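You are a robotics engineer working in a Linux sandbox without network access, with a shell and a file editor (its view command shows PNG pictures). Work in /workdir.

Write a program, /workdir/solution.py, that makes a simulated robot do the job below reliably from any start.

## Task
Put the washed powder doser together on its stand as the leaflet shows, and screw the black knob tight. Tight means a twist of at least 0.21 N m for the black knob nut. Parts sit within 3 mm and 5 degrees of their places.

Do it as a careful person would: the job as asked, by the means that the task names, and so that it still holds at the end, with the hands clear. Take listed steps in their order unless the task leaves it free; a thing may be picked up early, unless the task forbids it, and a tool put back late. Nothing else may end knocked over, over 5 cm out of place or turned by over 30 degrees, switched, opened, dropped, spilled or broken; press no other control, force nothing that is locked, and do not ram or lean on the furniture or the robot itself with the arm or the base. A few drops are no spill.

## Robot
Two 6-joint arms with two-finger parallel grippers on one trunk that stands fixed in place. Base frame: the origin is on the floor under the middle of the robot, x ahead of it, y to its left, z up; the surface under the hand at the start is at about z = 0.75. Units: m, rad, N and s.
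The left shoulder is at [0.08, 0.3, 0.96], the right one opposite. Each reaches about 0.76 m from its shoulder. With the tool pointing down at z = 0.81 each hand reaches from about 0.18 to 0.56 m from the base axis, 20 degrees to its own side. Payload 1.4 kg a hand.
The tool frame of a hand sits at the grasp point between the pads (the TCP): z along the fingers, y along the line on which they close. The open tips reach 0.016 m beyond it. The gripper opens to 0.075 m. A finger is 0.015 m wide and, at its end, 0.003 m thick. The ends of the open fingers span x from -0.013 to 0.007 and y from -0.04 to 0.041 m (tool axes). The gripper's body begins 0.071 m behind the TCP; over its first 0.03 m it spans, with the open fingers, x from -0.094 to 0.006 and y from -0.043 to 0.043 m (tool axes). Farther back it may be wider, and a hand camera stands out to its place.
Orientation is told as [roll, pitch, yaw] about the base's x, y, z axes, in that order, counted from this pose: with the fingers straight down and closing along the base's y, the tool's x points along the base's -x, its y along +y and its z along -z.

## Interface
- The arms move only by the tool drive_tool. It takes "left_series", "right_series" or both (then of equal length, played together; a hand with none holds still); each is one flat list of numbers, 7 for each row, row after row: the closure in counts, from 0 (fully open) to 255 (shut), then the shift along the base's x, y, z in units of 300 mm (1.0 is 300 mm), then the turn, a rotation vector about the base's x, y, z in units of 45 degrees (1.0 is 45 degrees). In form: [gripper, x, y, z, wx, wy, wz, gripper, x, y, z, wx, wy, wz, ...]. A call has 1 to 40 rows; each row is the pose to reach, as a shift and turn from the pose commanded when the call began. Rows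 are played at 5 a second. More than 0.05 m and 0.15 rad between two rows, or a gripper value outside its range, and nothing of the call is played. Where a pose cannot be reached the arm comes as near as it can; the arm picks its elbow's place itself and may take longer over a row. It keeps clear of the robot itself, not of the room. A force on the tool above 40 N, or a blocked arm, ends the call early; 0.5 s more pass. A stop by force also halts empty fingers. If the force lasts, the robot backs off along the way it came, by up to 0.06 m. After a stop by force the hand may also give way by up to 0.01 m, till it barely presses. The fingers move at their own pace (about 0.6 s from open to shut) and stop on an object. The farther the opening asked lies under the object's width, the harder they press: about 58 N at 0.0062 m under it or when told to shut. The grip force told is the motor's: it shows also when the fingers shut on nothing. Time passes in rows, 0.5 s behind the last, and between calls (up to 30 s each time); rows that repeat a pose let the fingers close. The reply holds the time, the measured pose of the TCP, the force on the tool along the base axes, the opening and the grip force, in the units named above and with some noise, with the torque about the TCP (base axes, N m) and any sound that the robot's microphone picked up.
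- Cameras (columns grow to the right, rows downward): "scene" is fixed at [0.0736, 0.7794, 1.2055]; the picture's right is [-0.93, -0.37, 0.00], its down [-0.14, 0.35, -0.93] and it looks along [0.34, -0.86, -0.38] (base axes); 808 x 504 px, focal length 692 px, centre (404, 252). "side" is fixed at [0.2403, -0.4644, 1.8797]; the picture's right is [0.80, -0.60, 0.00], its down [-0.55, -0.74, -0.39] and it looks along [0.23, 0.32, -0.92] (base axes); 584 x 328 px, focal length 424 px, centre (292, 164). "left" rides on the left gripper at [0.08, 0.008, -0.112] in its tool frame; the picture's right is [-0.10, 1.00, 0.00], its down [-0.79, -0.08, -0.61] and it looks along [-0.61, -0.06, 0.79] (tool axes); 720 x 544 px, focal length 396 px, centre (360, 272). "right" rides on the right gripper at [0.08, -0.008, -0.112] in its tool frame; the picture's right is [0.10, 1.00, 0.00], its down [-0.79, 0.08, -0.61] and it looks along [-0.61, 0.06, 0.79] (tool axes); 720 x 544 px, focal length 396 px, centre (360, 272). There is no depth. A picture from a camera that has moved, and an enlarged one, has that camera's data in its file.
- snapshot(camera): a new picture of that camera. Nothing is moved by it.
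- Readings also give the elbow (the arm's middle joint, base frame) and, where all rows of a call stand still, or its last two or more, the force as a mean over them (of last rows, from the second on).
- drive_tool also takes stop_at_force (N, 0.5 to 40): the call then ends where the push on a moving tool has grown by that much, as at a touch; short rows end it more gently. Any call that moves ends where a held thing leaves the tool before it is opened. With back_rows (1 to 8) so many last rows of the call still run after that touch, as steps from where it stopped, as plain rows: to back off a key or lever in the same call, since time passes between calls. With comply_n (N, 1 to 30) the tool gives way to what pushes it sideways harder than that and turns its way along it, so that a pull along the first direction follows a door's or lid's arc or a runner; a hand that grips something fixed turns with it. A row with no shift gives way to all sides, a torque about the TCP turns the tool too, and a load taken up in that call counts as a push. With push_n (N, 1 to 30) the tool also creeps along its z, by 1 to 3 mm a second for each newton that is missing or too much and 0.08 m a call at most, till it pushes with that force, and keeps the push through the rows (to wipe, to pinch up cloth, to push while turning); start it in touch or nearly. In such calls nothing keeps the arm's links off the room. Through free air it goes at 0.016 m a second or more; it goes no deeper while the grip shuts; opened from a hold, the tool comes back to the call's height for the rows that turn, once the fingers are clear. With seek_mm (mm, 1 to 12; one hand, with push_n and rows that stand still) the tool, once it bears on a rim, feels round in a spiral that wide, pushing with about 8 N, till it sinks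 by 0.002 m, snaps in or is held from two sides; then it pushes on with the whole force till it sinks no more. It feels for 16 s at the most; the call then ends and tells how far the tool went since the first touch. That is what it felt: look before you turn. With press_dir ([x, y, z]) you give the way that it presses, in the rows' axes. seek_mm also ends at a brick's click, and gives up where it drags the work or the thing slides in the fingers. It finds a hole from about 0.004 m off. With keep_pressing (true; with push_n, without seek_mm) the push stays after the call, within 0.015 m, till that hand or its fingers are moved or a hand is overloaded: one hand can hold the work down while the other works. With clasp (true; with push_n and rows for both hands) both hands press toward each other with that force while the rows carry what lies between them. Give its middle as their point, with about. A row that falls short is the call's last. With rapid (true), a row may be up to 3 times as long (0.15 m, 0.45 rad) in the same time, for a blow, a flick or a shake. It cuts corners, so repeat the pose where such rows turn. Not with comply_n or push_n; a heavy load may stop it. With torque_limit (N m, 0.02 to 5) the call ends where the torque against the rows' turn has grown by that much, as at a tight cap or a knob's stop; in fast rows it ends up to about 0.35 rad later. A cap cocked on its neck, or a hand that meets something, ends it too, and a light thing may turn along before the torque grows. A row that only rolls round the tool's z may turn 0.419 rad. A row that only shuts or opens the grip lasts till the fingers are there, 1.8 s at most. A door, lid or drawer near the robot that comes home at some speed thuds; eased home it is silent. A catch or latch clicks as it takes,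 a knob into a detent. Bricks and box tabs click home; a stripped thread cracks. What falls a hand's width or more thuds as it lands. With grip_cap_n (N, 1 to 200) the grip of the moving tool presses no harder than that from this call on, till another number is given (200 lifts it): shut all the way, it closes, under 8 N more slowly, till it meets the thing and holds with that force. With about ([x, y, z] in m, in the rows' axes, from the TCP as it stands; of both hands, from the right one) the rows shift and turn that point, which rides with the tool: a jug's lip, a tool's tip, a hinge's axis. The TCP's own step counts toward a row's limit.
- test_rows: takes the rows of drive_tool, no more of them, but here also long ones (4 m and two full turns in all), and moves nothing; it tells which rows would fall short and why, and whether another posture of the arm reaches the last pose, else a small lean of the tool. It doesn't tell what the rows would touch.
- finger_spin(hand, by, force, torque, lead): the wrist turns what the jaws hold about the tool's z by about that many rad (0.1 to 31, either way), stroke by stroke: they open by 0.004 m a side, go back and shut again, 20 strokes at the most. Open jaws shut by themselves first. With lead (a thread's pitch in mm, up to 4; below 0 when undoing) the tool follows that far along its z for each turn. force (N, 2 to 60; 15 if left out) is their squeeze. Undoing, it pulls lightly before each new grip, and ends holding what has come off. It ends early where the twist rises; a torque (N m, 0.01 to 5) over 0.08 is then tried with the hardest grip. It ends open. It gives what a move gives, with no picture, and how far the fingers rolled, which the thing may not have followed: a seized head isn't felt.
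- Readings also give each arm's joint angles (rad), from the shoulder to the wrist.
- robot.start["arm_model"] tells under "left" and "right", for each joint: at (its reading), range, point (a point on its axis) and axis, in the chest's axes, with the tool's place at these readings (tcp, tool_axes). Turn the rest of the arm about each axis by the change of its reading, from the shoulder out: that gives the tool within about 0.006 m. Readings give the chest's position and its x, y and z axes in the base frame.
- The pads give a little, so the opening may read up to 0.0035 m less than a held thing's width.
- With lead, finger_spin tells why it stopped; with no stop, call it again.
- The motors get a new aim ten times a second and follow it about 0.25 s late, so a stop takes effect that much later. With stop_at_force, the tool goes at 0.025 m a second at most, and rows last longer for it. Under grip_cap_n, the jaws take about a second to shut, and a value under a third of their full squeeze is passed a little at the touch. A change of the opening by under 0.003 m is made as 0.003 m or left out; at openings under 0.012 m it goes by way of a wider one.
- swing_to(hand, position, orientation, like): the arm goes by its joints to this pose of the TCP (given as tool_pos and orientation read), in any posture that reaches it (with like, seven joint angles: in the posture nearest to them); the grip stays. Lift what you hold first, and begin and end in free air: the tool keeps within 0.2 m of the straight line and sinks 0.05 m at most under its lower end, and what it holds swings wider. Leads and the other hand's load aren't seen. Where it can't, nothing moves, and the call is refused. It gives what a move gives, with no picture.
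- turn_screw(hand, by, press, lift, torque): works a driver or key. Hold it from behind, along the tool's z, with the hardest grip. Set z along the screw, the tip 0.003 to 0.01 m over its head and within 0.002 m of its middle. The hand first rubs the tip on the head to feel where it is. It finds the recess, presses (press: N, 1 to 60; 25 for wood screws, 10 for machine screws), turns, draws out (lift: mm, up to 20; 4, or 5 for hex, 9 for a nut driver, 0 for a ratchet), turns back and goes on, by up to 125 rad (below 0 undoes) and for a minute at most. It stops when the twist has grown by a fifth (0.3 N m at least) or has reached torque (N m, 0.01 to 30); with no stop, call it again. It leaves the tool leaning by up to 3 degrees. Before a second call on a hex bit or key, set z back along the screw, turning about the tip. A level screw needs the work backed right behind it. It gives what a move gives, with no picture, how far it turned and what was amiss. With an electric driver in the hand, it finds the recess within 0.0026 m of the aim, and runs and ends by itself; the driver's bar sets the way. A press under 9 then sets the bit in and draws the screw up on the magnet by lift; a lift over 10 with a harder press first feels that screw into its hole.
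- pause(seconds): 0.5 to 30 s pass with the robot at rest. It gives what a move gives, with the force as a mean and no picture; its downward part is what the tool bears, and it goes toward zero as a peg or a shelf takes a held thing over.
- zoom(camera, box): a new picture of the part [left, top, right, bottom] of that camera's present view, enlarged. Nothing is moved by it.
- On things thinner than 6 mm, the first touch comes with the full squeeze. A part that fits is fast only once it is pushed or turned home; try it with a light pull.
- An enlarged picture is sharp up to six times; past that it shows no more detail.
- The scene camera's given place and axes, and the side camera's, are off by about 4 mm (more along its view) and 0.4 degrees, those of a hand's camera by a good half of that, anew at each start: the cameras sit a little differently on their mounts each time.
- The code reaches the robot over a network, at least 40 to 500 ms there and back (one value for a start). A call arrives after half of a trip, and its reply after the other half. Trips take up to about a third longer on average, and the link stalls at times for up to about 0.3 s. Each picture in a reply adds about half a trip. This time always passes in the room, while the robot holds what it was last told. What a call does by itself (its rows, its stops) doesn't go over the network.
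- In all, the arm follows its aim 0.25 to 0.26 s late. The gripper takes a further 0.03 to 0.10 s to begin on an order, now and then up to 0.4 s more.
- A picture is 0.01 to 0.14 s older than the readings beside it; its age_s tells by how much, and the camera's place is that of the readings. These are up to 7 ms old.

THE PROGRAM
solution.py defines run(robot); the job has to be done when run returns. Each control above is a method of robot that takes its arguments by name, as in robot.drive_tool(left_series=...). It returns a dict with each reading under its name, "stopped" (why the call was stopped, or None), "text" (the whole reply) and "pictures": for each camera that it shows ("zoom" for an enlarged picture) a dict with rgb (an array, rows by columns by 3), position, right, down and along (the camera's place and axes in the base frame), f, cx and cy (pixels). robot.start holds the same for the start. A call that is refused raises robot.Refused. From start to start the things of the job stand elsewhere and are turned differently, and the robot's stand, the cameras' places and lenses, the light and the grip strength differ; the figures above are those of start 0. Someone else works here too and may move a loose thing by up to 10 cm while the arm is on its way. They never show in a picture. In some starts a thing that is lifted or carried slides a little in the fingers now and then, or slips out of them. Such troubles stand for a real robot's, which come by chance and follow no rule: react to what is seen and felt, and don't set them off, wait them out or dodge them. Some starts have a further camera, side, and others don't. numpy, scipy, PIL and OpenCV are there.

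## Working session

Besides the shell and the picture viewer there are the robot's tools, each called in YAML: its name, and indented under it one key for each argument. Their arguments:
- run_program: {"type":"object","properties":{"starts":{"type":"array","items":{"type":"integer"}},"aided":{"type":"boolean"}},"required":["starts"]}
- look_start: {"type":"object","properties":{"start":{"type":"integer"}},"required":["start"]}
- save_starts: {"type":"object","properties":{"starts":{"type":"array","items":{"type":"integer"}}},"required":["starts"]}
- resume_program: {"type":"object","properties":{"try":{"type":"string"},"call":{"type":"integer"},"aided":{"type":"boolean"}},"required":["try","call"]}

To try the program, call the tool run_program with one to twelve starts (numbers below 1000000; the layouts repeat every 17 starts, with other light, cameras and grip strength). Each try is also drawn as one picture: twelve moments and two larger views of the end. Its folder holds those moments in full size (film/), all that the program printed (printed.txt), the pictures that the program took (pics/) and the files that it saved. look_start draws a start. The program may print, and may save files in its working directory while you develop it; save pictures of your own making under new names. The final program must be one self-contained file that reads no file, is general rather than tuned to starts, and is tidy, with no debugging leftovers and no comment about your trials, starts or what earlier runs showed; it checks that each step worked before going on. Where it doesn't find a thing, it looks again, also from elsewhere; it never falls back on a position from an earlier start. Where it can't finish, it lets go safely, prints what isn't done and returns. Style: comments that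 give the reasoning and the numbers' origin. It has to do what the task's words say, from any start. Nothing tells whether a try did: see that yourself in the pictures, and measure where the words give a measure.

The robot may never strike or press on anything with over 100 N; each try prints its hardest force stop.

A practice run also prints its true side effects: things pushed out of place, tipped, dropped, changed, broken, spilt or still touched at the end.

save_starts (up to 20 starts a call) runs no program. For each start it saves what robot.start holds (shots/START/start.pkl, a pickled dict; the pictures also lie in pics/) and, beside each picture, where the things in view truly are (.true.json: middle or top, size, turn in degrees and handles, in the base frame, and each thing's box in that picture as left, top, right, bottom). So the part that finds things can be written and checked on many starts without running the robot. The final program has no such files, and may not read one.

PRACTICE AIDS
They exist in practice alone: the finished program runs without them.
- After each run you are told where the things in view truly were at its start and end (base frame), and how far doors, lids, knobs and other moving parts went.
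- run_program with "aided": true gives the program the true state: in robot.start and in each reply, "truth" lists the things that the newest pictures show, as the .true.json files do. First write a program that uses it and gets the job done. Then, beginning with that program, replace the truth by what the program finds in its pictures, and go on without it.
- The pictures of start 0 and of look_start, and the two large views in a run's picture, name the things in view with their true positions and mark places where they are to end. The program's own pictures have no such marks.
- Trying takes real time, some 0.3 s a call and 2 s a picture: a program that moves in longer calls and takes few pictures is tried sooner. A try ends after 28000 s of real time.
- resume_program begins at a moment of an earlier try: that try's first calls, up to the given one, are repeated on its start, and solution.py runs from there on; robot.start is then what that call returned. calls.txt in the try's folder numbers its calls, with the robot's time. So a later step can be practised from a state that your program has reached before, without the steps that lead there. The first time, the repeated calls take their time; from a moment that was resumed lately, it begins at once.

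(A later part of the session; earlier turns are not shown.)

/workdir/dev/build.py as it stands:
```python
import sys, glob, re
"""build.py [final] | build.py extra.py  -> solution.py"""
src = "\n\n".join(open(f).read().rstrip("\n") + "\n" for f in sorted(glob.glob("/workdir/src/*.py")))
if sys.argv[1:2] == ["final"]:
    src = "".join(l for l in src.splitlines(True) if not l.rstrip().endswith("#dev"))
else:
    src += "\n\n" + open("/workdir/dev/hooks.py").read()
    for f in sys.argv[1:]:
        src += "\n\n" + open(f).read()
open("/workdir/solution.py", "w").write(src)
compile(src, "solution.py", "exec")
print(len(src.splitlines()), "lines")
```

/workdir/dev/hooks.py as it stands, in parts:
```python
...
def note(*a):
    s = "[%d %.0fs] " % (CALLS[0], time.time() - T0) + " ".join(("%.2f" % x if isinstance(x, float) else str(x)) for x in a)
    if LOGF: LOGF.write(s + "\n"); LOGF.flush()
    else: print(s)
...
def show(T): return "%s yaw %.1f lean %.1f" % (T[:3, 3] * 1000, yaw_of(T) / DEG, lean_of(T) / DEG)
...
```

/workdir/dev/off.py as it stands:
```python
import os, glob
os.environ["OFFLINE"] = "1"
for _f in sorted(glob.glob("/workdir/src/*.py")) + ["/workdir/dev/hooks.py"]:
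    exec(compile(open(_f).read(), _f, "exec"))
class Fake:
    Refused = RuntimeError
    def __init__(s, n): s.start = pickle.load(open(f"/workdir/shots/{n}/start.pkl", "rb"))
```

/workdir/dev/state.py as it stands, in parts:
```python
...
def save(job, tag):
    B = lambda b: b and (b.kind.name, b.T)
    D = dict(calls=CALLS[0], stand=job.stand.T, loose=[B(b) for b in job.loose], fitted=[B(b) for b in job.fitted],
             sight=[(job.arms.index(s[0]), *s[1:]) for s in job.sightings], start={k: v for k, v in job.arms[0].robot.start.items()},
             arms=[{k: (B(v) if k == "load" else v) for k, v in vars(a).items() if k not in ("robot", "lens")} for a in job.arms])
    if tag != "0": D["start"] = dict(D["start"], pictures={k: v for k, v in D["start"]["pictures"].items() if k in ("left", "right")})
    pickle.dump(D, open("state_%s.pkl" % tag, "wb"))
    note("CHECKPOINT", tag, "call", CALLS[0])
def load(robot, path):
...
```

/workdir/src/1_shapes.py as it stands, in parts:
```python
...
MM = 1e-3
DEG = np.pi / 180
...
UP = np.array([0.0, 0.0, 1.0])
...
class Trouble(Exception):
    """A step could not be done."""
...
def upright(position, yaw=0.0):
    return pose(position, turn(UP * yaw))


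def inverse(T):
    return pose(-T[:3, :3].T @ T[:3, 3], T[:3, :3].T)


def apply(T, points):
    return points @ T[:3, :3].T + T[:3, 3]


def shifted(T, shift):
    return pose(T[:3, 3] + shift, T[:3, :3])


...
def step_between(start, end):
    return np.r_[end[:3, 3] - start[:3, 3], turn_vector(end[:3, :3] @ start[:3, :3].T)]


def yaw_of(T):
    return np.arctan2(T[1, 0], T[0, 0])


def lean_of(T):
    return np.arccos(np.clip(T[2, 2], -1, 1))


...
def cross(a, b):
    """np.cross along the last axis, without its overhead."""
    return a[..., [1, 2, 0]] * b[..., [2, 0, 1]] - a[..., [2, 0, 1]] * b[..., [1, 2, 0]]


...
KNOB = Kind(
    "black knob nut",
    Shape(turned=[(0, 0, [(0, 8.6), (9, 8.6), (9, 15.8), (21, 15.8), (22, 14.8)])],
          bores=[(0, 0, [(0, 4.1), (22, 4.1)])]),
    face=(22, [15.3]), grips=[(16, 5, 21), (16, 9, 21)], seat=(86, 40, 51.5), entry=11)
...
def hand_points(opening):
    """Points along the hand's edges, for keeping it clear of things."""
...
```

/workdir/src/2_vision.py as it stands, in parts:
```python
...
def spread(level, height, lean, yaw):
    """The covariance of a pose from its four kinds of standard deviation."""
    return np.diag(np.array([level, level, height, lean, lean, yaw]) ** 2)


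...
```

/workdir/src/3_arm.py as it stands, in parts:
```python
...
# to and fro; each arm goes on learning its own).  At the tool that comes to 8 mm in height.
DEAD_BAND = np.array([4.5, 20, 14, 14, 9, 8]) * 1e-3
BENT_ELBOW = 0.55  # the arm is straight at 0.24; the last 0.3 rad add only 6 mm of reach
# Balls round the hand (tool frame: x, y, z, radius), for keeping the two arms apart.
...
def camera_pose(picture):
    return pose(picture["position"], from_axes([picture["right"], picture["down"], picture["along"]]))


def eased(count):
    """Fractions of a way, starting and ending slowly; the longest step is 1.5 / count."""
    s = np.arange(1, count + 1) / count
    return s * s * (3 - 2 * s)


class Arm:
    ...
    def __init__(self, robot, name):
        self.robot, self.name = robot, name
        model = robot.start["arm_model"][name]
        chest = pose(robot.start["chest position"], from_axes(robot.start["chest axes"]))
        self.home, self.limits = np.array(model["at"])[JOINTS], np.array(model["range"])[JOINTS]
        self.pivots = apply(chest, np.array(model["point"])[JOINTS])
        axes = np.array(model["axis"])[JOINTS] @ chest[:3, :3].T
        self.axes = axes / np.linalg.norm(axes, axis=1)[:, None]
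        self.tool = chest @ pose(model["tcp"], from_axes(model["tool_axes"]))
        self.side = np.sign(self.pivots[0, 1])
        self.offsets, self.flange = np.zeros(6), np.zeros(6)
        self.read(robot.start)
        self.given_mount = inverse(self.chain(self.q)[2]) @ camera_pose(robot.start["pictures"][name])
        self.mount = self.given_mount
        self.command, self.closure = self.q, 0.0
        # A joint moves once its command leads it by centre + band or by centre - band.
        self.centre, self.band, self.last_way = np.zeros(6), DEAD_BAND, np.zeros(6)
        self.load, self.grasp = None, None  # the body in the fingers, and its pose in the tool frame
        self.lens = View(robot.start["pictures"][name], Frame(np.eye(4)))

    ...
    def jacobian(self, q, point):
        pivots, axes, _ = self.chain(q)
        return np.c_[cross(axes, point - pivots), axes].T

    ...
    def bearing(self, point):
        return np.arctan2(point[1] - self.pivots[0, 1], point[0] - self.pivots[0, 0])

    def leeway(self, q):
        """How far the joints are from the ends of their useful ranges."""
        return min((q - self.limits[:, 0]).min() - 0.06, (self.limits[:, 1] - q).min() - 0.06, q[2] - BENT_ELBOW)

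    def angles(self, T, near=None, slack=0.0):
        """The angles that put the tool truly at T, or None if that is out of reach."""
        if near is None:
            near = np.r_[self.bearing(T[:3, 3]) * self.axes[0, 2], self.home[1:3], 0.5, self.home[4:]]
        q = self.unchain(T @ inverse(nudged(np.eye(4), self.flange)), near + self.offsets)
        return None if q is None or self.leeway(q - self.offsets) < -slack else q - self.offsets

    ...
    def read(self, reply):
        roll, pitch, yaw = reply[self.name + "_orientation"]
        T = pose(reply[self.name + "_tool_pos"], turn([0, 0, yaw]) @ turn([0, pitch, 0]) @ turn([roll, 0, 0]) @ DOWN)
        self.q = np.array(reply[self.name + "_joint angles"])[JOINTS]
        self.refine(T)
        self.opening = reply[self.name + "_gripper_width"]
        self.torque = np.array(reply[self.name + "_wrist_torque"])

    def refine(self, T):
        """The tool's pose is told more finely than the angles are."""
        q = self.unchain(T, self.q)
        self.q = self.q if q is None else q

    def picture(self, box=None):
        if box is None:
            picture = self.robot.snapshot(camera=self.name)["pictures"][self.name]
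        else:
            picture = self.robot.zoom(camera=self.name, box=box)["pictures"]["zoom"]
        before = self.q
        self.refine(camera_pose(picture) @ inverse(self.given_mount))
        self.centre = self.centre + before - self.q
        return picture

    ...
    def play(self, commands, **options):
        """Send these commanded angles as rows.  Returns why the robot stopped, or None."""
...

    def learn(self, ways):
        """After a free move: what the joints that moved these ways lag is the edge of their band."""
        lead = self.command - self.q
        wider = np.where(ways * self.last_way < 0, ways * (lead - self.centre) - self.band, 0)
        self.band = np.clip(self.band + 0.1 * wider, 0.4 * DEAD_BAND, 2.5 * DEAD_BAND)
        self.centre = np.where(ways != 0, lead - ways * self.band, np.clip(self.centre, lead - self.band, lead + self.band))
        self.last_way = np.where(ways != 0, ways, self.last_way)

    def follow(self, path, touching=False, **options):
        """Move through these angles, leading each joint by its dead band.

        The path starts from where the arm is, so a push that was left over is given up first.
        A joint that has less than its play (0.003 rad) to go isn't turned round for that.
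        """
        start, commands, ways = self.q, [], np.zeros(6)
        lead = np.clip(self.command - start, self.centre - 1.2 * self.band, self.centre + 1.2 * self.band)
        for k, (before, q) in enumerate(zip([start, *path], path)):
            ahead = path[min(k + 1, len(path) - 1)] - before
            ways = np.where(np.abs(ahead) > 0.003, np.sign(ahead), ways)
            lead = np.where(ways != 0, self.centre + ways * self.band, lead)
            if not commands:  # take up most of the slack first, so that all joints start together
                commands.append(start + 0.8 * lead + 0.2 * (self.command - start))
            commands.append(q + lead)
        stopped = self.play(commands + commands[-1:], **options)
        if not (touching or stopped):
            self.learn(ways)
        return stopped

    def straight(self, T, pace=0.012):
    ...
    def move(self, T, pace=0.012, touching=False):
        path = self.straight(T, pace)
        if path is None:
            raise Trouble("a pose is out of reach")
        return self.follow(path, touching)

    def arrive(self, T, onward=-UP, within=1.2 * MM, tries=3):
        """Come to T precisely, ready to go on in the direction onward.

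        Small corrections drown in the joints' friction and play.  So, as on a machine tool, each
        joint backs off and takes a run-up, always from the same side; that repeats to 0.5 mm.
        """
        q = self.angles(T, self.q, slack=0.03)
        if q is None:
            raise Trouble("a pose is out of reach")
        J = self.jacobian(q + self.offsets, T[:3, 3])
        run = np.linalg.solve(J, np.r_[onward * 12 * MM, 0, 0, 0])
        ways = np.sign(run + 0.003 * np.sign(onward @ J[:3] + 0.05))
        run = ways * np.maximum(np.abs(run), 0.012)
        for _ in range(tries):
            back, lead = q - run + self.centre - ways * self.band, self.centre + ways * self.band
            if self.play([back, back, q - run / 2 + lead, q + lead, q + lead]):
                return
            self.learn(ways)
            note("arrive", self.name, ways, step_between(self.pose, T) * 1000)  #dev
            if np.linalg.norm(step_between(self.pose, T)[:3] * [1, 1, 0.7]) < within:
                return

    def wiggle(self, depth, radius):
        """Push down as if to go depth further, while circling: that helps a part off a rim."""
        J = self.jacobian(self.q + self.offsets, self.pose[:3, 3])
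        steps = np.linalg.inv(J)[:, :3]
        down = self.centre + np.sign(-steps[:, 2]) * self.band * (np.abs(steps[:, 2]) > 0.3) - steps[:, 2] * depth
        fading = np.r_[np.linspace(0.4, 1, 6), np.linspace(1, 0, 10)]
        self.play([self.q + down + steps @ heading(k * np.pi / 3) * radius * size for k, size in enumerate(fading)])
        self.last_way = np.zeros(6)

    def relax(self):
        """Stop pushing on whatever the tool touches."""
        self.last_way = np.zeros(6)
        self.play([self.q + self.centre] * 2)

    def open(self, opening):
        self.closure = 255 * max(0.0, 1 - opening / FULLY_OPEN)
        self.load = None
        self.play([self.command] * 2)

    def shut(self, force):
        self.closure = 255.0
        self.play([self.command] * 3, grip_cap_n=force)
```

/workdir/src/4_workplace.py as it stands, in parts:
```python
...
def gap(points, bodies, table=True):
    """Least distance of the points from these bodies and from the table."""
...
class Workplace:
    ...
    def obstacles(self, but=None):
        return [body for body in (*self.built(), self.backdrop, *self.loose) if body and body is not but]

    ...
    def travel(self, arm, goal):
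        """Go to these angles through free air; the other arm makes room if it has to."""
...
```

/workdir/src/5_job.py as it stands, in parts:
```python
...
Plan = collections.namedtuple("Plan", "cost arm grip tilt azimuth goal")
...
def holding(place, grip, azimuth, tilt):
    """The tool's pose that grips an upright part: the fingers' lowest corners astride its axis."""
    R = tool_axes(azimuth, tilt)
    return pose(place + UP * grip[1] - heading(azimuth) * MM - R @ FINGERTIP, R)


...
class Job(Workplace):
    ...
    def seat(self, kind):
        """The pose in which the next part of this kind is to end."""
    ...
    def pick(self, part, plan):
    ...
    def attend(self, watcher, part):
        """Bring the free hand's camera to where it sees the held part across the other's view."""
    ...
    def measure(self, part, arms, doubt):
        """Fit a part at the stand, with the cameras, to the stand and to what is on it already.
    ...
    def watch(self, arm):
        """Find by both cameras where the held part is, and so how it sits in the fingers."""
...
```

resume_program:
  try: "008_start0"
  call: 298

```text
start 0: the program ran to its end; ended at 817 s after 74 calls; force stops 0; side effects: none; picture: runs/009_start0/film.png
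truly, at the start (base frame, m): outlet spout middle [0.386, 0.071, 0.772], turned -69.0 degrees; white wear plate middle [0.59, 0.178, 0.765], turned -64.0 degrees; blue cup wheel middle [0.456, 0.236, 0.762], turned -83.0 degrees; measuring cup middle [0.44, -0.146, 0.768], turned -95.0 degrees; measuring cup middle [0.41, -0.291, 0.768], turned -80.0 degrees; measuring cup middle [0.423, -0.345, 0.768], turned -77.0 degrees; yellow top plate middle [0.577, -0.307, 0.764], turned -113.0 degrees; powder hopper middle [0.548, -0.474, 0.791], turned -2.0 degrees; black knob nut middle [0.457, 0.0, 0.761], turned 116.0 degrees; leaflet middle [0.73, -0.394, 0.899], turned -91.0 degrees; berry powder tub middle [0.738, 0.276, 0.806], turned -94.0 degrees; orange powder tub middle [0.737, 0.151, 0.806], turned -106.0 degrees
truly, at the end (base frame, m): outlet spout middle [0.539, -0.072, 0.821], turned -93.0 degrees; white wear plate middle [0.579, -0.073, 0.85], turned -91.0 degrees; blue cup wheel middle [0.579, -0.073, 0.855], turned -91.0 degrees; measuring cup middle [0.599, -0.038, 0.861], turned -90.0 degrees; measuring cup middle [0.599, -0.107, 0.861], turned -57.0 degrees; measuring cup middle [0.538, -0.073, 0.861], turned -44.0 degrees; yellow top plate middle [0.579, -0.072, 0.881], turned -90.0 degrees; powder hopper middle [0.62, -0.072, 0.921], turned 90.0 degrees; black knob nut middle [0.457, 0.0, 0.761], turned 116.0 degrees; leaflet middle [0.73, -0.394, 0.899], turned -91.0 degrees
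```

```bash
cd /workdir; tail -n 2 runs/009_start0/log.txt | cut -c1-200; cat > dev/a5.py <<'E'
import pickle, numpy as np, sys
np.set_printoptions(suppress=True, precision=1, linewidth=200, floatmode="fixed")
O = pickle.load(open(sys.argv[1], "rb"))
for name in sorted({o[0] for o in O}):
    E = np.array([o[3] - o[1] for o in O if o[0] == name]); J = O[0][4]
    X = E @ J.T
    print(name, "mean", E.mean(0) * 1e3, "sd", E.std(0, ddof=1) * 1e3, "tool sd", X.std(0, ddof=1) * 1e3)
print(J*1.0)
E
python3 dev/a5.py runs/009_start0/out.pkl
```

```text
[371 1132s]   drive right 14 t=812 [ 556.6 -259.8  991.4] w=75.1 lead [ 4.7 13.4  1.3 -1.0 15.1 12.5] F [-0.5 -0.6  0.8] Mz 0.05  
[372 1136s]   drive right 21 t=816 [ 556.3 -260.7  991.2] w=75.1 lead [ 0.8 -7.0 -3.7  1.4  2.3  3.9] F [-1.2 -0.2 -0.3] Mz -0.03  
A mean [-0.6 -8.5  6.7 -7.0 -2.2  0.2] sd [1.2 5.1 3.4 4.3 2.5 2.2] tool sd [0.9 0.5 2.0 1.9 3.1 2.6]
B mean [ 0.8 -5.9  9.2 -5.3 -4.0 -2.6] sd [0.9 2.5 6.2 4.6 2.8 2.5] tool sd [0.7 0.4 1.2 2.3 1.9 2.7]
C mean [ 1.3 -5.2 10.8 -6.9 -1.7 -1.2] sd [2.6 3.5 5.0 3.2 2.5 2.0] tool sd [0.9 0.9 0.6 1.8 1.9 1.9]
D mean [  1.6 -11.5   6.1  -9.1   1.5   0.4] sd [1.7 4.1 6.3 5.7 3.3 2.0] tool sd [1.4 0.4 1.6 2.1 5.2 2.1]
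E mean [-0.3 -4.4  7.5 -4.6 -4.7 -2.5] sd [1.5 3.0 3.9 4.1 3.6 2.5] tool sd [0.4 0.5 1.8 1.7 3.4 3.3]
F mean [-1.2 -7.7  4.9 -1.0 -1.6 -0.5] sd [1.6 3.2 3.7 3.1 1.8 2.0] tool sd [0.7 0.7 1.4 1.9 3.2 1.9]
G mean [ 0.0 -4.3  4.6 -1.6 -0.4 -1.1] sd [0.8 2.7 2.4 2.0 1.8 1.7] tool sd [0.6 0.2 1.3 1.3 2.2 1.9]
H mean [ 0.4 -5.9  4.7 -1.4 -0.3 -1.0] sd [2.4 3.6 4.6 2.0 2.5 2.3] tool sd [1.0 1.1 0.9 1.1 1.8 2.0]
[[-0.0  0.0 -0.2 -0.2  0.0 -0.0]
 [ 0.5  0.0 -0.0 -0.0 -0.2  0.0]
 [ 0.0 -0.5 -0.4 -0.1 -0.0  0.0]
 [ 0.0 -0.1 -0.1 -0.1 -0.7  0.7]
 [ 0.0  1.0  1.0  1.0 -0.0  0.1]
 [ 1.0  0.0  0.0  0.0 -0.7 -0.7]]
```

```bash
cd /workdir; head -n 4 runs/009_start0/log.txt | cut -c1-120; sed -n '30,36p' runs/009_start0/log.txt | cut -c1-120; nproc; uptime; ps aux --sort=-%cpu | head -5 | cut -c1-200
```

```text
[299 906s]   drive left 22 t=600 [ 331.0  380.6 1023.2] w=75.1 lead [-7.7 -9.6  6.6  5.1  2.1  0.1] F [0.3 0.1 1.8] Mz -
[300 910s]   drive right 11 t=603 [ 558.9 -259.8  991.7] w=75.1 lead [ -6.3 -23.4  18.1 -14.2   7.1   7.8] F [3.6 0.3 0.
[301 915s]   drive right 14 t=607 [ 560.2 -261.0  987.6] w=75.1 lead [ 5.0 14.9  8.0 -9.2 17.5 12.5] F [-0.1 -0.6  1.5] 
[302 920s]   drive right 12 t=610 [ 561.0 -262.3  987.0] w=75.1 lead [ 0.6 -7.7  3.7 -3.1 -0.7  0.9] F [0.7 0.0 0.2] Mz 
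[328 1027s]   drive right 15 t=690 [ 554.5 -264.0  992.7] w=75.1 lead [ 2.7 -2.7  0.5 -6.9  2.7  0.2] F [ 0.0 -0.2 -0.4]
[329 1028s]   drive right 5 t=692 [ 555.5 -263.2  997.3] w=75.1 lead [  4.6  22.9  11.0 -10.8   7.7   3.0] F [ 0.5 -0.8 
[330 1030s]   drive right 9 t=695 [ 554.1 -261.8  990.4] w=75.1 lead [ 3.0 15.6  1.0 -7.8 13.3 10.4] F [-0.1  0.8  1.5] 
[331 1031s]   drive right 7 t=697 [ 553.6 -260.1  990.2] w=75.1 lead [-2.8 18.6 -5.0 -2.7  5.4  5.3] F [0.1 0.1 0.3] Mz 
[332 1032s]   drive right 4 t=699 [ 554.6 -261.9  995.2] w=75.1 lead [  1.4  20.3  10.0 -14.4   7.1   6.7] F [-0.3 -0.1 
[333 1035s]   drive right 21 t=704 [ 562.5 -258.4  994.2] w=75.1 lead [-0.8 -0.4  1.0 -4.8 -0.8 -0.3] F [-1.3  0.4 -1.0]
[334 1037s]   drive right 4 t=705 [ 565.6 -258.7  996.4] w=75.1 lead [ 4.4 18.3  9.9  1.7  7.3  8.0] F [ 0.1 -0.1  0.9] 
2
 13:17:52 up  1:53,  0 users,  load average: 0.06, 0.02, 0.00
USER       PID %CPU %MEM    VSZ   RSS TTY      STAT START   TIME COMMAND
root         1  0.2  0.3  65004 13276 ?        S<Ll 11:23   0:17 /process_api --firecracker-init --addr 0.0.0.0:2024 --max-ws-buffer-size 32768 --block-local-connections --log-vsock-port 5002 --contro
root      1889  0.2  0.0      0     0 ?        I    12:17   0:08 [kdamond.0]
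root      2318  0.0  0.0      0     0 ?        I    12:32   0:00 [kworker/1:2-mm_percpu_wq]
```

```bash
cd /workdir; python3 - <<'E'
import re
p='src/3_arm.py'; s=open(p).read()
s=s.replace('''DEAD_BAND = np.array([4.5, 20, 14, 14, 9, 8]) * 1e-3
''','''DEAD_BAND = np.array([4.5, 17, 9, 8, 10, 7]) * 1e-3
RUN_UP = np.array([10, 26, 26, 26, 18, 15]) * 1e-3  # enough for each joint to be sliding steadily
''')
s=s.replace('''        self.centre, self.band, self.last_way = np.zeros(6), DEAD_BAND, np.zeros(6)
''','''        self.centre, self.band, self.last_way = np.zeros(6), DEAD_BAND, np.zeros(6)
        self.arrivals = 0  # how often in a row it has come to nearly the same pose
''')
s=s.replace('''        before = self.q
        self.refine(camera_pose(picture) @ inverse(self.given_mount))
        self.centre = self.centre + before - self.q
''','''        self.refine(camera_pose(picture) @ inverse(self.given_mount))
''')
old=s[s.index('    def learn(self, ways):'):s.index('    def follow(self')]
new='''    def learn(self, ways, gain):
        """After a free move: what the joints that moved these ways lag is the edge of their band."""
        lead = self.command - self.q
        surprise = lead - self.centre - ways * self.band
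        wider = np.where(ways * self.last_way < 0, ways * surprise, 0)
        self.band = np.clip(self.band + 0.1 * wider, 0.5 * DEAD_BAND, 2.5 * DEAD_BAND)
        self.centre = np.where(ways != 0, self.centre + gain * (lead - self.centre - ways * self.band),
                               np.clip(self.centre, lead - self.band, lead + self.band))
        self.last_way = np.where(ways != 0, ways, self.last_way)

'''
s=s.replace(old,new)
s=s.replace('''        if not (touching or stopped):
            self.learn(ways)
        return stopped
''','''        self.arrivals = 0
        if not (touching or stopped):
            self.learn(ways, gain=0.5)
        return stopped
''')
old=s[s.index('    def arrive(self'):s.index('    def wiggle(self')]
new='''    def arrive(self, T, onward=-UP, within=1.0 * MM, tries=3):
        """Come to T precisely, ready to go on in the direction onward.

        Small corrections drown in the joints' friction and play.  So, as on a machine tool, each
        joint backs off and takes a run-up, always from the same side.  That scatters by 0.7 mm
        across the way and twice as much along it; the lag is averaged over the tries.
        """
        q = self.angles(T, self.q, slack=0.03)
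        if q is None:
            raise Trouble("a pose is out of reach")
        J = self.jacobian(q + self.offsets, T[:3, 3])
        rates = np.linalg.solve(J, np.r_[onward * 12 * MM, 0, 0, 0])
        choices = np.array(list(itertools.product((1, -1), repeat=6)))
        moves = choices * RUN_UP @ J[:3].T
        ways = choices[np.argmax(choices @ rates + 0.5 * moves @ onward - np.linalg.norm(cross(moves, onward), axis=1))]
        for _ in range(tries):
            back, lead = q + self.centre - ways * (RUN_UP + self.band), self.centre + ways * self.band
            if self.play([back, back, *(q + lead - np.outer([0.8, 0.45, 0.15, 0, 0], ways * RUN_UP))]):
                return
            self.learn(ways, gain=1 / (1.25 + self.arrivals))
            self.arrivals = min(self.arrivals + 1, 2)
            miss = step_between(self.pose, T)[:3]
            note("arrive", self.name, ways, step_between(self.pose, T) * 1000)  #dev
            if np.linalg.norm(cross(miss, onward)) < within and abs(miss @ onward) < 3 * within:
                return

'''
s=s.replace(old,new)
open(p,'w').write(s)
E
cat > dev/t6.py <<'E'
exec(open('off.py').read()); exec(open('state.py').read())
class R: Refused=RuntimeError; start=None
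job=load(R,'/workdir/runs/008_start0/state_8.pkl')
arm=job.arms[1]; seat=job.seat(KNOB)[:3,3]
print(seat)
for grip in KNOB.grips:
  for tilt in range(25,86,5):
    s=''
    for az in range(-60,121,5):
        q=None; lee=1; clear=1
        for h in (0,0.012):
            T=holding(seat+UP*h,grip,az*DEG,tilt*DEG); q=arm.angles(T,q)
            if q is None: break
            lee=min(lee,arm.leeway(q)); clear=min(clear,gap(apply(T,hand_points(0.046)),job.obstacles(but=job.loose[0])))
        s+=' ' if q is None else ('x' if clear<0.003 else '%d'%min(9,int(lee*20)))
    print(tilt,s)
E
cd dev; python3 t6.py
```

```text
[ 0.6 -0.2  0.9]
25                                      
30         xxx4455544321                
35      xxxxx89999999987642             
40     xxxxxx9999999999999752           
45    xxxxxxx99999999999999862          
50   xxxxxxx9999999999999999950         
55   xxxxxxx9999999999999999984         
60  xxxxxxxx9999999999999999996         
65  xxxxxxx999999999999999999871        
70  xxxxxxx999999999999999998764        
75  xxxxxxx999999999999999987543        
80  xxxxxx9999999999999999976421        
85  xxxxxxx876655555566789975310        
25                                      
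30         xx23444444321                
35      xxxxx89999999887542             
40     xxxxxx9999999999998641           
45    xxxxxx999999999999999851          
50   xxxxxxx9999999999999999850         
55   xxxxxxx9999999999999999983         
60  xxxxxxx99999999999999999996         
65  xxxxxxx999999999999999999871        
70  xxxxxxx999999999999999998763        
75  xxxxxx9999999999999999987543        
80  xxxxxx9999999999999999976421        
85  xxxxxxx876665555667789975310        
```

```bash
cd /workdir; cat > dev/r4.py <<'E'
import traceback
def truth(arm, tag):
    r = arm.robot.snapshot(camera="left")
    note("TRUTH", tag, [(t["centre"], t["yaw"], t["tilt"], {k: v for k, v in t.items() if k not in ("name", "centre", "yaw", "tilt", "box", "size")}) for t in r.get("truth", []) if "knob" in t["name"]])
def run(robot):
    job = load(robot, "/workdir/runs/008_start0/state_8.pkl")
    L, arm = job.arms
    try:
        part = job.loose[0]; goal = job.seat(KNOB); seat = goal[:3, 3]
        grip, tilt = KNOB.grips[0], 45 * DEG
        take = arm.bearing(part.T[:3, 3]); a0, a1 = 48 * DEG, -20 * DEG
        plan = Plan(0, arm, grip, tilt, take, upright(seat, yaw_of(part.T) + a0 - take))
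        job.pick(part, plan)
        goal = plan.goal
        above = lambda h: shifted(goal, UP * h) @ inverse(arm.grasp)
        height = lambda: (arm.pose @ arm.grasp)[2, 3] - goal[2, 3]
        job.travel(arm, arm.angles(above(KNOB.entry + 22 * MM), slack=0.03))
        job.attend(L, part)
        arm.arrive(above(KNOB.entry + 7 * MM), within=2 * MM, tries=2)
        for attempt in range(6):
            job.watch(arm)
            miss = step_between(part.T, goal); aside = np.linalg.norm(miss[:2])
            note("lined up?", miss * 1000, "aside", aside * 1000, "gap", (height() - KNOB.entry) * 1000)
            if aside < 0.9 * MM and lean_of(part.T) < 1.2 * DEG: break
            arm.arrive(above(KNOB.entry + 5 * MM), tries=2)
        truth(arm, "lined up"); save(job, "k0")
        for k in range(2):
            arm.move(shifted(arm.pose, UP * (KNOB.entry - 5 * MM - height())), pace=0.004, touching=True)
            note("height", height() * 1000); truth(arm, "lowered")
        job.watch(arm); save(job, "k1")
        def arc(b0, b1, h, push):
            n = 2 + int(abs(b1 - b0) / 0.1)
            path = [arm.q]
            for b in b0 + (b1 - b0) * eased(n):
                path.append(arm.angles(upright(seat + UP * (h - push), b) @ hold, path[-1], slack=0.04))
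            return path[1:]
        for stroke in range(5):
            T = arm.pose @ arm.grasp
            if stroke == 0:
                hold = inverse(upright(T[:3, 3], a0)) @ arm.pose
                h = height()
            arm.follow(arc(a0, a1, h, 3 * MM), touching=True)
            note("turned", show(arm.pose @ arm.grasp), "height", height() * 1000); truth(arm, "turned")
            job.measure(part, [L], spread(3 * MM, 3 * MM, 3 * DEG, 1e-4))
            h = part.T[2, 3] - seat[2]
            arm.relax(); arm.open(0.046); truth(arm, "open")
            arm.follow(arc(a1, a0, h, 0)); 
            note("back", show(arm.pose @ inverse(hold)))
            arm.shut(30); truth(arm, "shut")
    except Exception:
        note(traceback.format_exc()); print(traceback.format_exc()[-600:])
E
python3 dev/build.py dev/state.py dev/r4.py
```

```text
1614 lines
```

resume_program:
  try: "008_start0"
  call: 298
  aided: true

```text
start 0: the program ran to its end; ended at 716 s after 67 calls; force stops 0; side effects: pd knob is still touched; picture: runs/010_start0/film.png
truly, at the start (base frame, m): outlet spout middle [0.386, 0.071, 0.772], turned -69.0 degrees; white wear plate middle [0.59, 0.178, 0.765], turned -64.0 degrees; blue cup wheel middle [0.456, 0.236, 0.762], turned -83.0 degrees; measuring cup middle [0.44, -0.146, 0.768], turned -95.0 degrees; measuring cup middle [0.41, -0.291, 0.768], turned -80.0 degrees; measuring cup middle [0.423, -0.345, 0.768], turned -77.0 degrees; yellow top plate middle [0.577, -0.307, 0.764], turned -113.0 degrees; powder hopper middle [0.548, -0.474, 0.791], turned -2.0 degrees; black knob nut middle [0.457, 0.0, 0.761], turned 116.0 degrees; leaflet middle [0.73, -0.394, 0.899], turned -91.0 degrees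; berry powder tub middle [0.738, 0.276, 0.806], turned -94.0 degrees; orange powder tub middle [0.737, 0.151, 0.806], turned -106.0 degrees
truly, at the end (base frame, m): outlet spout middle [0.539, -0.072, 0.821], turned -93.0 degrees; white wear plate middle [0.579, -0.073, 0.85], turned -91.0 degrees; blue cup wheel middle [0.579, -0.073, 0.855], turned -91.0 degrees; measuring cup middle [0.599, -0.038, 0.861], turned -90.0 degrees; measuring cup middle [0.599, -0.107, 0.861], turned -57.0 degrees; measuring cup middle [0.538, -0.073, 0.861], turned -44.0 degrees; yellow top plate middle [0.579, -0.072, 0.881], turned -90.0 degrees; powder hopper middle [0.62, -0.072, 0.921], turned 90.0 degrees; black knob nut middle [0.618, -0.159, 0.904], turned 150.0 degrees; leaflet middle [0.73, -0.394, 0.899], turned -91.0 degrees; orange powder tub middle [0.737, 0.151, 0.806], turned -106.0 degrees; berry powder tub middle [0.738, 0.276, 0.806], turned -94.0 degrees
```

```bash
cd /workdir; cut -c1-250 runs/010_start0/log.txt; ls runs/010_start0
```

```text
[299 5s]   drive right 2 t=597 [ 597.3 -105.4 1018.0] w=45.9 lead [ -3.5 -29.7   1.9   1.1 -10.4  -5.8] F [ 0.2 -0.1 -1.5] Mz -0.02  
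[300 12s]   drive left 22 t=602 [ 329.9  380.9 1024.2] w=75.1 lead [-2.8 -8.8 10.7 -2.4  7.9  3.6] F [0.9 0.7 0.6] Mz 0.02  
[301 17s]   drive right 19 t=607 [422.0 -36.0 819.6] w=45.9 lead [  3.3  15.9   9.4 -18.1   8.4   2.5] F [0.1 0.3 0.8] Mz 0.02  
[302 18s] recheck black knob nut [451.4 -15.8 749.4] yaw 0.0 lean 0.1 was [451.5 -14.6 749.9] yaw -0.0 lean 0.1 0.92 107.09
[303 22s]   drive right 7 t=610 [432.2 -30.0 799.1] w=45.9 lead [  5.5  12.3  -4.8 -20.4  14.0 -11.4] F [-1.7 -1.4  0.4] Mz 0.03  
[303 22s] arrive right [ 1  1 -1 -1  1 -1] [ 1.3  1.1  1.4 -0.4 -8.9  0.6]
[304 25s]   drive right 7 t=612 [434.1 -28.3 801.9] w=45.9 lead [  2.9  14.8  -3.5 -19.1   8.5  -8.4] F [-0.5 -0.4  0.4] Mz 0.03  
[304 25s] arrive right [ 1  1 -1 -1  1 -1] [-0.6 -0.6 -1.4  1.8  5.9 -0.7]
[305 28s]   drive right 7 t=614 [444.0 -21.2 770.1] w=45.9 lead [  1.8  16.1 -12.7 -13.5   6.3  -3.9] F [-0.4 -0.4  0.7] Mz 0.01  
[306 29s] recheck black knob nut [451.3 -15.6 749.6] yaw 0.0 lean 0.2 was [451.4 -15.8 749.4] yaw 0.0 lean 0.1 0.83 132.92
[306 29s] grasp miss [1.3 1.3 0.8]
[307 33s]   drive right 3 t=617 [445.3 -20.9 770.2] w=30.3 lead [  2.1  13.6 -10.7  -9.1   5.5  -1.0] F [-1.6 -0.7  0.7] Mz -0.01  
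[308 38s]   drive right 7 t=619 [445.3 -20.7 807.8] w=30.3 lead [  2.0 -18.5  -8.1  -0.1   6.1  -0.4] F [ 0.0  0.4 -1.9] Mz 0.02  
[309 56s]   drive right 33 t=627 [ 604.1 -184.8  927.5] w=30.3 lead [ -4.0  -7.9  11.9 -16.1 -12.1  -5.8] F [0.8 0.7 0.2] Mz -0.03  
[310 71s]   drive left 24 t=632 [ 501.3  -31.2 1009.5] w=75.1 lead [ 5.8 12.2 -9.9 -9.5 -3.2 -6.6] F [-1.2  0.2 -0.4] Mz 0.05  
[311 75s]   drive right 7 t=634 [ 604.4 -185.0  927.3] w=30.3 lead [ 4.1 12.0  1.7 -6.4  7.8 -2.6] F [-0.9 -0.2  0.4] Mz 0.02  
[311 75s] arrive right [ 1  1  1 -1  1 -1] [-0.5  0.5 -2.2  3.6 12.5 -2.0]
[313 78s] measure black knob nut [86.3 40.4 72.1] yaw 104.5 lean 0.7 sd [0.2 0.2 0.1 4.6 5.1 0.1] moved [-0.4 -0.1  0.1 -2.2  1.7  0.0] [(0.89, 148), (0.74, 234), (0.0, 0), (0.93, 157), (0.97, 148), (0.38, 50), (0.78, 74), (0.44, 182), (0.88, 764), (
[313 79s] lined up? [ -0.4   0.3 -20.6   4.8  10.5   0.2] aside 0.52 gap 9.60
[314 81s] TRUTH lined up [([0.619, -0.159, 0.919], 127.0, 1, {'foot_top_z': [0.907, 0.93]})]
[314 81s] CHECKPOINT k0 call 314
[315 87s]   drive right 8 t=639 [ 604.2 -184.5  916.7] w=30.3 lead [  3.3  10.8  19.9 -28.5   8.5  -2.2] F [ 1.7 -0.4  1.6] Mz 0.01  
[315 87s] height 10.04
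[316 88s] TRUTH lowered [([0.619, -0.158, 0.908], 127.0, 1, {'foot_top_z': [0.897, 0.919]})]
[317 93s]   drive right 4 t=641 [ 604.7 -184.5  916.6] w=30.3 lead [  3.2  13.0  15.0 -20.1   7.7  -1.9] F [-2.2 -2.1  3.7] Mz 0.05  
[317 93s] height 9.92
[318 94s] TRUTH lowered [([0.619, -0.158, 0.908], 127.0, 1, {'foot_top_z': [0.897, 0.919]})]
[320 98s] measure black knob nut [85.9 40.6 61.5] yaw 104.5 lean 0.7 sd [0.2 0.2 0.1 4.6 5.2 0.1] moved [ 0.0 -0.5 -0.5 -1.4 -0.7  0.0] [(0.87, 149), (0.8, 250), (0.0, 0), (0.9, 156), (0.95, 149), (0.35, 51), (0.75, 74), (0.45, 183), (0.88, 754), (0.
[320 98s] CHECKPOINT k1 call 320
[321 108s]   drive right 16 t=647 [ 601.6 -175.3  913.5] w=30.3 lead [  5.2  13.3 -18.1  11.8  18.8  13.3] F [-3.3 -2.4 -1.6] Mz 0.09  
[321 108s] turned [ 609.1 -177.5  893.6] yaw -55.7 lean 0.3 height 7.13
[322 109s] TRUTH turned [([0.618, -0.159, 0.905], 60.0, 0, {'foot_top_z': [0.894, 0.916]})]
[323 111s] measure black knob nut [85.1 38.5 59.4] yaw 104.5 lean 0.8 sd [ 1.2  1.9  1.0 19.0 11.9  0.1] moved [-2.0  0.9 -2.1 -3.9  1.0  0.0] [(0.88, 59), (0.61, 68), (0.0, 0), (0.0, 0), (0.5, 2), (0.35, 49), (0.35, 21), (0.3, 122), (0.78, 454), (0.
[324 115s]   drive right 2 t=649 [ 601.6 -175.4  914.4] w=30.3 lead [ 0.2 -5.7 -3.1 -3.3 -3.5 -1.3] F [ 0.9 -1.0 -3.8] Mz 0.05  
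[325 118s]   drive right 2 t=650 [ 601.7 -175.6  914.4] w=46.2 lead [ 1.1 -5.8 -2.7 -3.8 -1.6 -0.8] F [-0.4  0.5 -0.3] Mz 0.00  
[326 119s] TRUTH open [([0.618, -0.159, 0.905], 60.0, 0, {'foot_top_z': [0.894, 0.916]})]
[327 125s]   drive right 16 t=655 [ 605.6 -184.2  919.0] w=46.2 lead [ -3.5  13.6  -5.3   4.5 -10.2  -7.1] F [-1.2  0.4 -0.6] Mz -0.02  
[327 125s] back [ 610.7 -178.1  899.2] yaw 47.9 lean 0.5
[328 129s]   drive right 3 t=657 [ 606.1 -185.8  919.6] w=30.7 lead [ 0.1 13.7 -4.2  4.1 -7.1 -3.9] F [-0.3 -0.6 -0.1] Mz -0.03  
[329 130s] TRUTH shut [([0.618, -0.159, 0.905], 60.0, 0, {'foot_top_z': [0.894, 0.916]})]
[330 140s]   drive right 16 t=661 [ 604.0 -176.2  918.3] w=30.3 lead [  3.7  26.6 -18.8  26.2   4.7  17.6] F [-3.0 -2.0  0.4] Mz 0.01  
[330 140s] turned [ 612.0 -178.7  898.6] yaw -55.9 lean 1.5 height 12.10
[331 141s] TRUTH turned [([0.618, -0.159, 0.905], -6.0, 0, {'foot_top_z': [0.893, 0.916]})]
[332 143s] measure black knob nut [84.8 38.5 59.2] yaw 104.5 lean 0.9 sd [ 1.1  1.7  0.9 15.6 11.6  0.1] moved [-0.0  0.3 -0.1 -1.1 -2.8  0.0] [(0.79, 56), (0.54, 68), (0.0, 0), (0.0, 0), (1.0, 2), (0.37, 49), (0.29, 21), (0.38, 123), (0.8, 454), (0.
[333 145s]   drive right 2 t=663 [ 604.4 -176.4  919.7] w=30.3 lead [ 0.8 -4.4  3.4 -5.5 -1.4  0.7] F [ 0.1 -1.3 -0.1] Mz 0.03  
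[334 147s]   drive right 2 t=665 [ 604.4 -176.4  919.7] w=46.2 lead [ 0.3 -5.6  5.7 -7.9 -3.5 -0.2] F [0.7 0.8 0.6] Mz 0.04  
[335 147s] TRUTH open [([0.618, -0.159, 0.905], -6.0, 0, {'foot_top_z': [0.894, 0.916]})]
[336 152s]   drive right 16 t=669 [ 605.4 -184.0  915.6] w=46.2 lead [ -5.1  14.1 -10.9  13.2 -13.0  -4.3] F [-2.4 -0.2 -0.9] Mz -0.03  
[336 152s] back [ 610.7 -178.0  895.7] yaw 48.1 lean 0.5
[337 154s]   drive right 3 t=671 [ 606.0 -185.5  916.4] w=31.1 lead [ -3.1  13.5  -5.9   8.3 -16.3  -5.3] F [ 1.6  0.2 -0.4] Mz 0.02  
[338 155s] TRUTH shut [([0.618, -0.159, 0.905], -6.0, 0, {'foot_top_z': [0.893, 0.916]})]
[339 159s]   drive right 16 t=676 [ 604.2 -176.3  915.6] w=31.1 lead [ 5.2 17.5 -6.5 16.4 10.9 20.0] F [-2.2 -1.2  0.0] Mz 0.00  
[339 159s] turned [ 611.9 -178.7  895.8] yaw -55.7 lean 0.9 height 9.32
[340 160s] TRUTH turned [([0.618, -0.159, 0.904], -73.0, 0, {'foot_top_z': [0.893, 0.915]})]
[341 161s] measure black knob nut [84.8 38.5 59.0] yaw 104.5 lean 0.7 sd [ 1.2  1.8  0.9 16.1 12.0  0.1] moved [ 0.0  0.0 -0.2  4.9  1.6  0.0] [(0.81, 53), (0.62, 66), (0.0, 0), (0.0, 0), (0.67, 2), (0.29, 49), (0.31, 21), (0.35, 122), (0.8, 454), (0
[342 163s]   drive right 2 t=678 [ 604.8 -177.1  916.2] w=31.1 lead [ 1.3 -6.9  7.6 -6.9 -1.3  2.1] F [ 0.0 -0.5  3.1] Mz -0.05  
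[343 165s]   drive right 2 t=680 [ 604.8 -177.0  916.2] w=46.2 lead [ 1.1 -7.1  7.9 -7.1 -1.4  2.0] F [ 0.9 -0.3  0.4] Mz 0.02  
[344 165s] TRUTH open [([0.618, -0.159, 0.904], -73.0, 0, {'foot_top_z': [0.893, 0.915]})]
[345 168s]   drive right 16 t=684 [ 604.6 -184.2  916.4] w=46.2 lead [-4.0 13.0 -1.6  2.2 -8.7 -7.2] F [-1.3 -0.4 -0.9] Mz -0.06  
[345 168s] back [ 609.6 -178.1  896.5] yaw 48.0 lean 0.2
[346 170s]   drive right 3 t=686 [ 605.9 -185.7  916.4] w=31.1 lead [ -2.6  13.3  -2.8   6.8 -13.1  -1.4] F [-1.9  0.3 -0.2] Mz 0.00  
[347 170s] TRUTH shut [([0.618, -0.159, 0.904], -74.0, 0, {'foot_top_z': [0.893, 0.915]})]
[348 176s]   drive right 16 t=691 [ 604.0 -176.0  915.4] w=31.1 lead [ 1.9 18.6 -6.4 17.6  3.1 17.7] F [-2.8 -1.3  0.1] Mz 0.08  
[348 176s] turned [ 611.8 -178.5  895.7] yaw -55.9 lean 1.3 height 9.17
[349 176s] TRUTH turned [([0.618, -0.159, 0.904], -142.0, 0, {'foot_top_z': [0.893, 0.915]})]
[350 178s] measure black knob nut [85.2 38.8 58.5] yaw 104.5 lean 0.5 sd [ 0.9  1.5  0.7 11.5  9.8  0.1] moved [ 0.2 -0.4 -0.5 -1.6  6.5  0.0] [(0.83, 73), (0.6, 66), (0.0, 0), (0.0, 0), (1.0, 2), (0.4, 49), (0.31, 21), (0.35, 121), (0.8, 454), (0.79
[351 182s]   drive right 2 t=693 [ 604.4 -176.3  916.5] w=31.1 lead [ 0.3 -4.0  7.3 -5.7 -0.3  3.1] F [-0.1  0.2  1.1] Mz -0.02  
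[352 184s]   drive right 2 t=694 [ 604.5 -176.4  916.4] w=45.9 lead [ 0.6 -4.3  7.4 -5.4 -0.2  3.3] F [-0.5 -0.1  0.6] Mz 0.03  
[353 185s] TRUTH open [([0.618, -0.159, 0.904], -142.0, 0, {'foot_top_z': [0.893, 0.915]})]
[354 190s]   drive right 16 t=699 [ 603.1 -184.4  912.9] w=45.9 lead [ -5.9  17.2 -14.3   9.8 -14.5  -8.2] F [-4.9  1.2 -1.3] Mz 0.00  
[354 190s] back [ 608.2 -178.4  893.0] yaw 47.9 lean 0.1
[355 194s]   drive right 3 t=701 [ 604.7 -186.2  912.9] w=30.3 lead [ -2.9  16.2 -13.9  14.5 -15.9  -4.9] F [-1.0 -1.4 -0.2] Mz -0.02  
[356 196s] TRUTH shut [([0.618, -0.159, 0.904], -143.0, 0, {'foot_top_z': [0.893, 0.915]})]
[357 207s]   drive right 16 t=705 [ 602.5 -175.8  912.4] w=30.3 lead [  2.1  22.2 -19.4  22.6   9.5  20.9] F [-3.0 -1.1 -0.4] Mz 0.04  
[357 207s] turned [ 610.2 -178.3  892.7] yaw -55.4 lean 1.0 height 6.15
[358 208s] TRUTH turned [([0.618, -0.159, 0.904], 150.0, 0, {'foot_top_z': [0.893, 0.915]})]
[359 210s] measure black knob nut [85.0 38.6 58.5] yaw 104.5 lean 1.0 sd [ 1.2  1.8  0.9 18.7 11.1  0.1] moved [ -0.2   0.3  -0.0  -3.2 -10.1  -0.0] [(0.87, 60), (0.58, 66), (0.0, 0), (0.0, 0), (1.0, 2), (0.37, 49), (0.35, 21), (0.39, 121), (0.81, 45
[360 214s]   drive right 2 t=708 [ 603.1 -176.3  913.2] w=30.3 lead [ 1.0 -2.2  3.2 -4.0  0.8 -1.2] F [-0.3 -1.2  0.2] Mz 0.05  
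[361 216s]   drive right 2 t=709 [ 603.1 -176.1  913.2] w=46.2 lead [ 0.6 -2.5  3.8 -4.4  0.6 -1.5] F [ 0.5  0.9 -0.4] Mz -0.03  
[362 217s] TRUTH open [([0.618, -0.159, 0.904], 150.0, 0, {'foot_top_z': [0.893, 0.915]})]
[363 221s]   drive right 16 t=713 [ 604.1 -185.7  914.0] w=46.2 lead [ -1.7  16.8 -11.6   7.9  -7.6  -7.8] F [-1.6  0.5  1.3] Mz -0.02  
[363 221s] back [ 609.2 -179.6  894.1] yaw 47.9 lean 0.2
[364 225s]   drive right 3 t=715 [ 605.5 -186.6  913.5] w=31.1 lead [ -1.0  12.0  -4.8   5.4 -10.0  -1.0] F [-2.9 -0.8  0.6] Mz -0.04  
[365 226s] TRUTH shut [([0.618, -0.159, 0.904], 150.0, 0, {'foot_top_z': [0.893, 0.915]})]
calls.txt
film
film.png
log.txt
ov_302_recheck.jpg
ov_306_recheck.jpg
ov_313_measure.jpg
ov_320_measure.jpg
ov_323_measure.jpg
ov_332_measure.jpg
ov_341_measure.jpg
ov_350_measure.jpg
ov_359_measure.jpg
pics
printed.txt
solution.py
state_k0.pkl
state_k1.pkl
```

```bash
cd /workdir/runs/010_start0; python3 -c "
import cv2,numpy as np
a=cv2.imread('ov_313_measure.jpg'); b=cv2.imread('ov_320_measure.jpg'); c=cv2.imread('ov_359_measure.jpg')
c=np.hstack([c,np.zeros_like(c)])[:, :a.shape[1]]
cv2.imwrite('/tmp/k.jpg', cv2.resize(np.vstack([a,c]),None,fx=.85,fy=.85))"
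```

```text
(no output)
```

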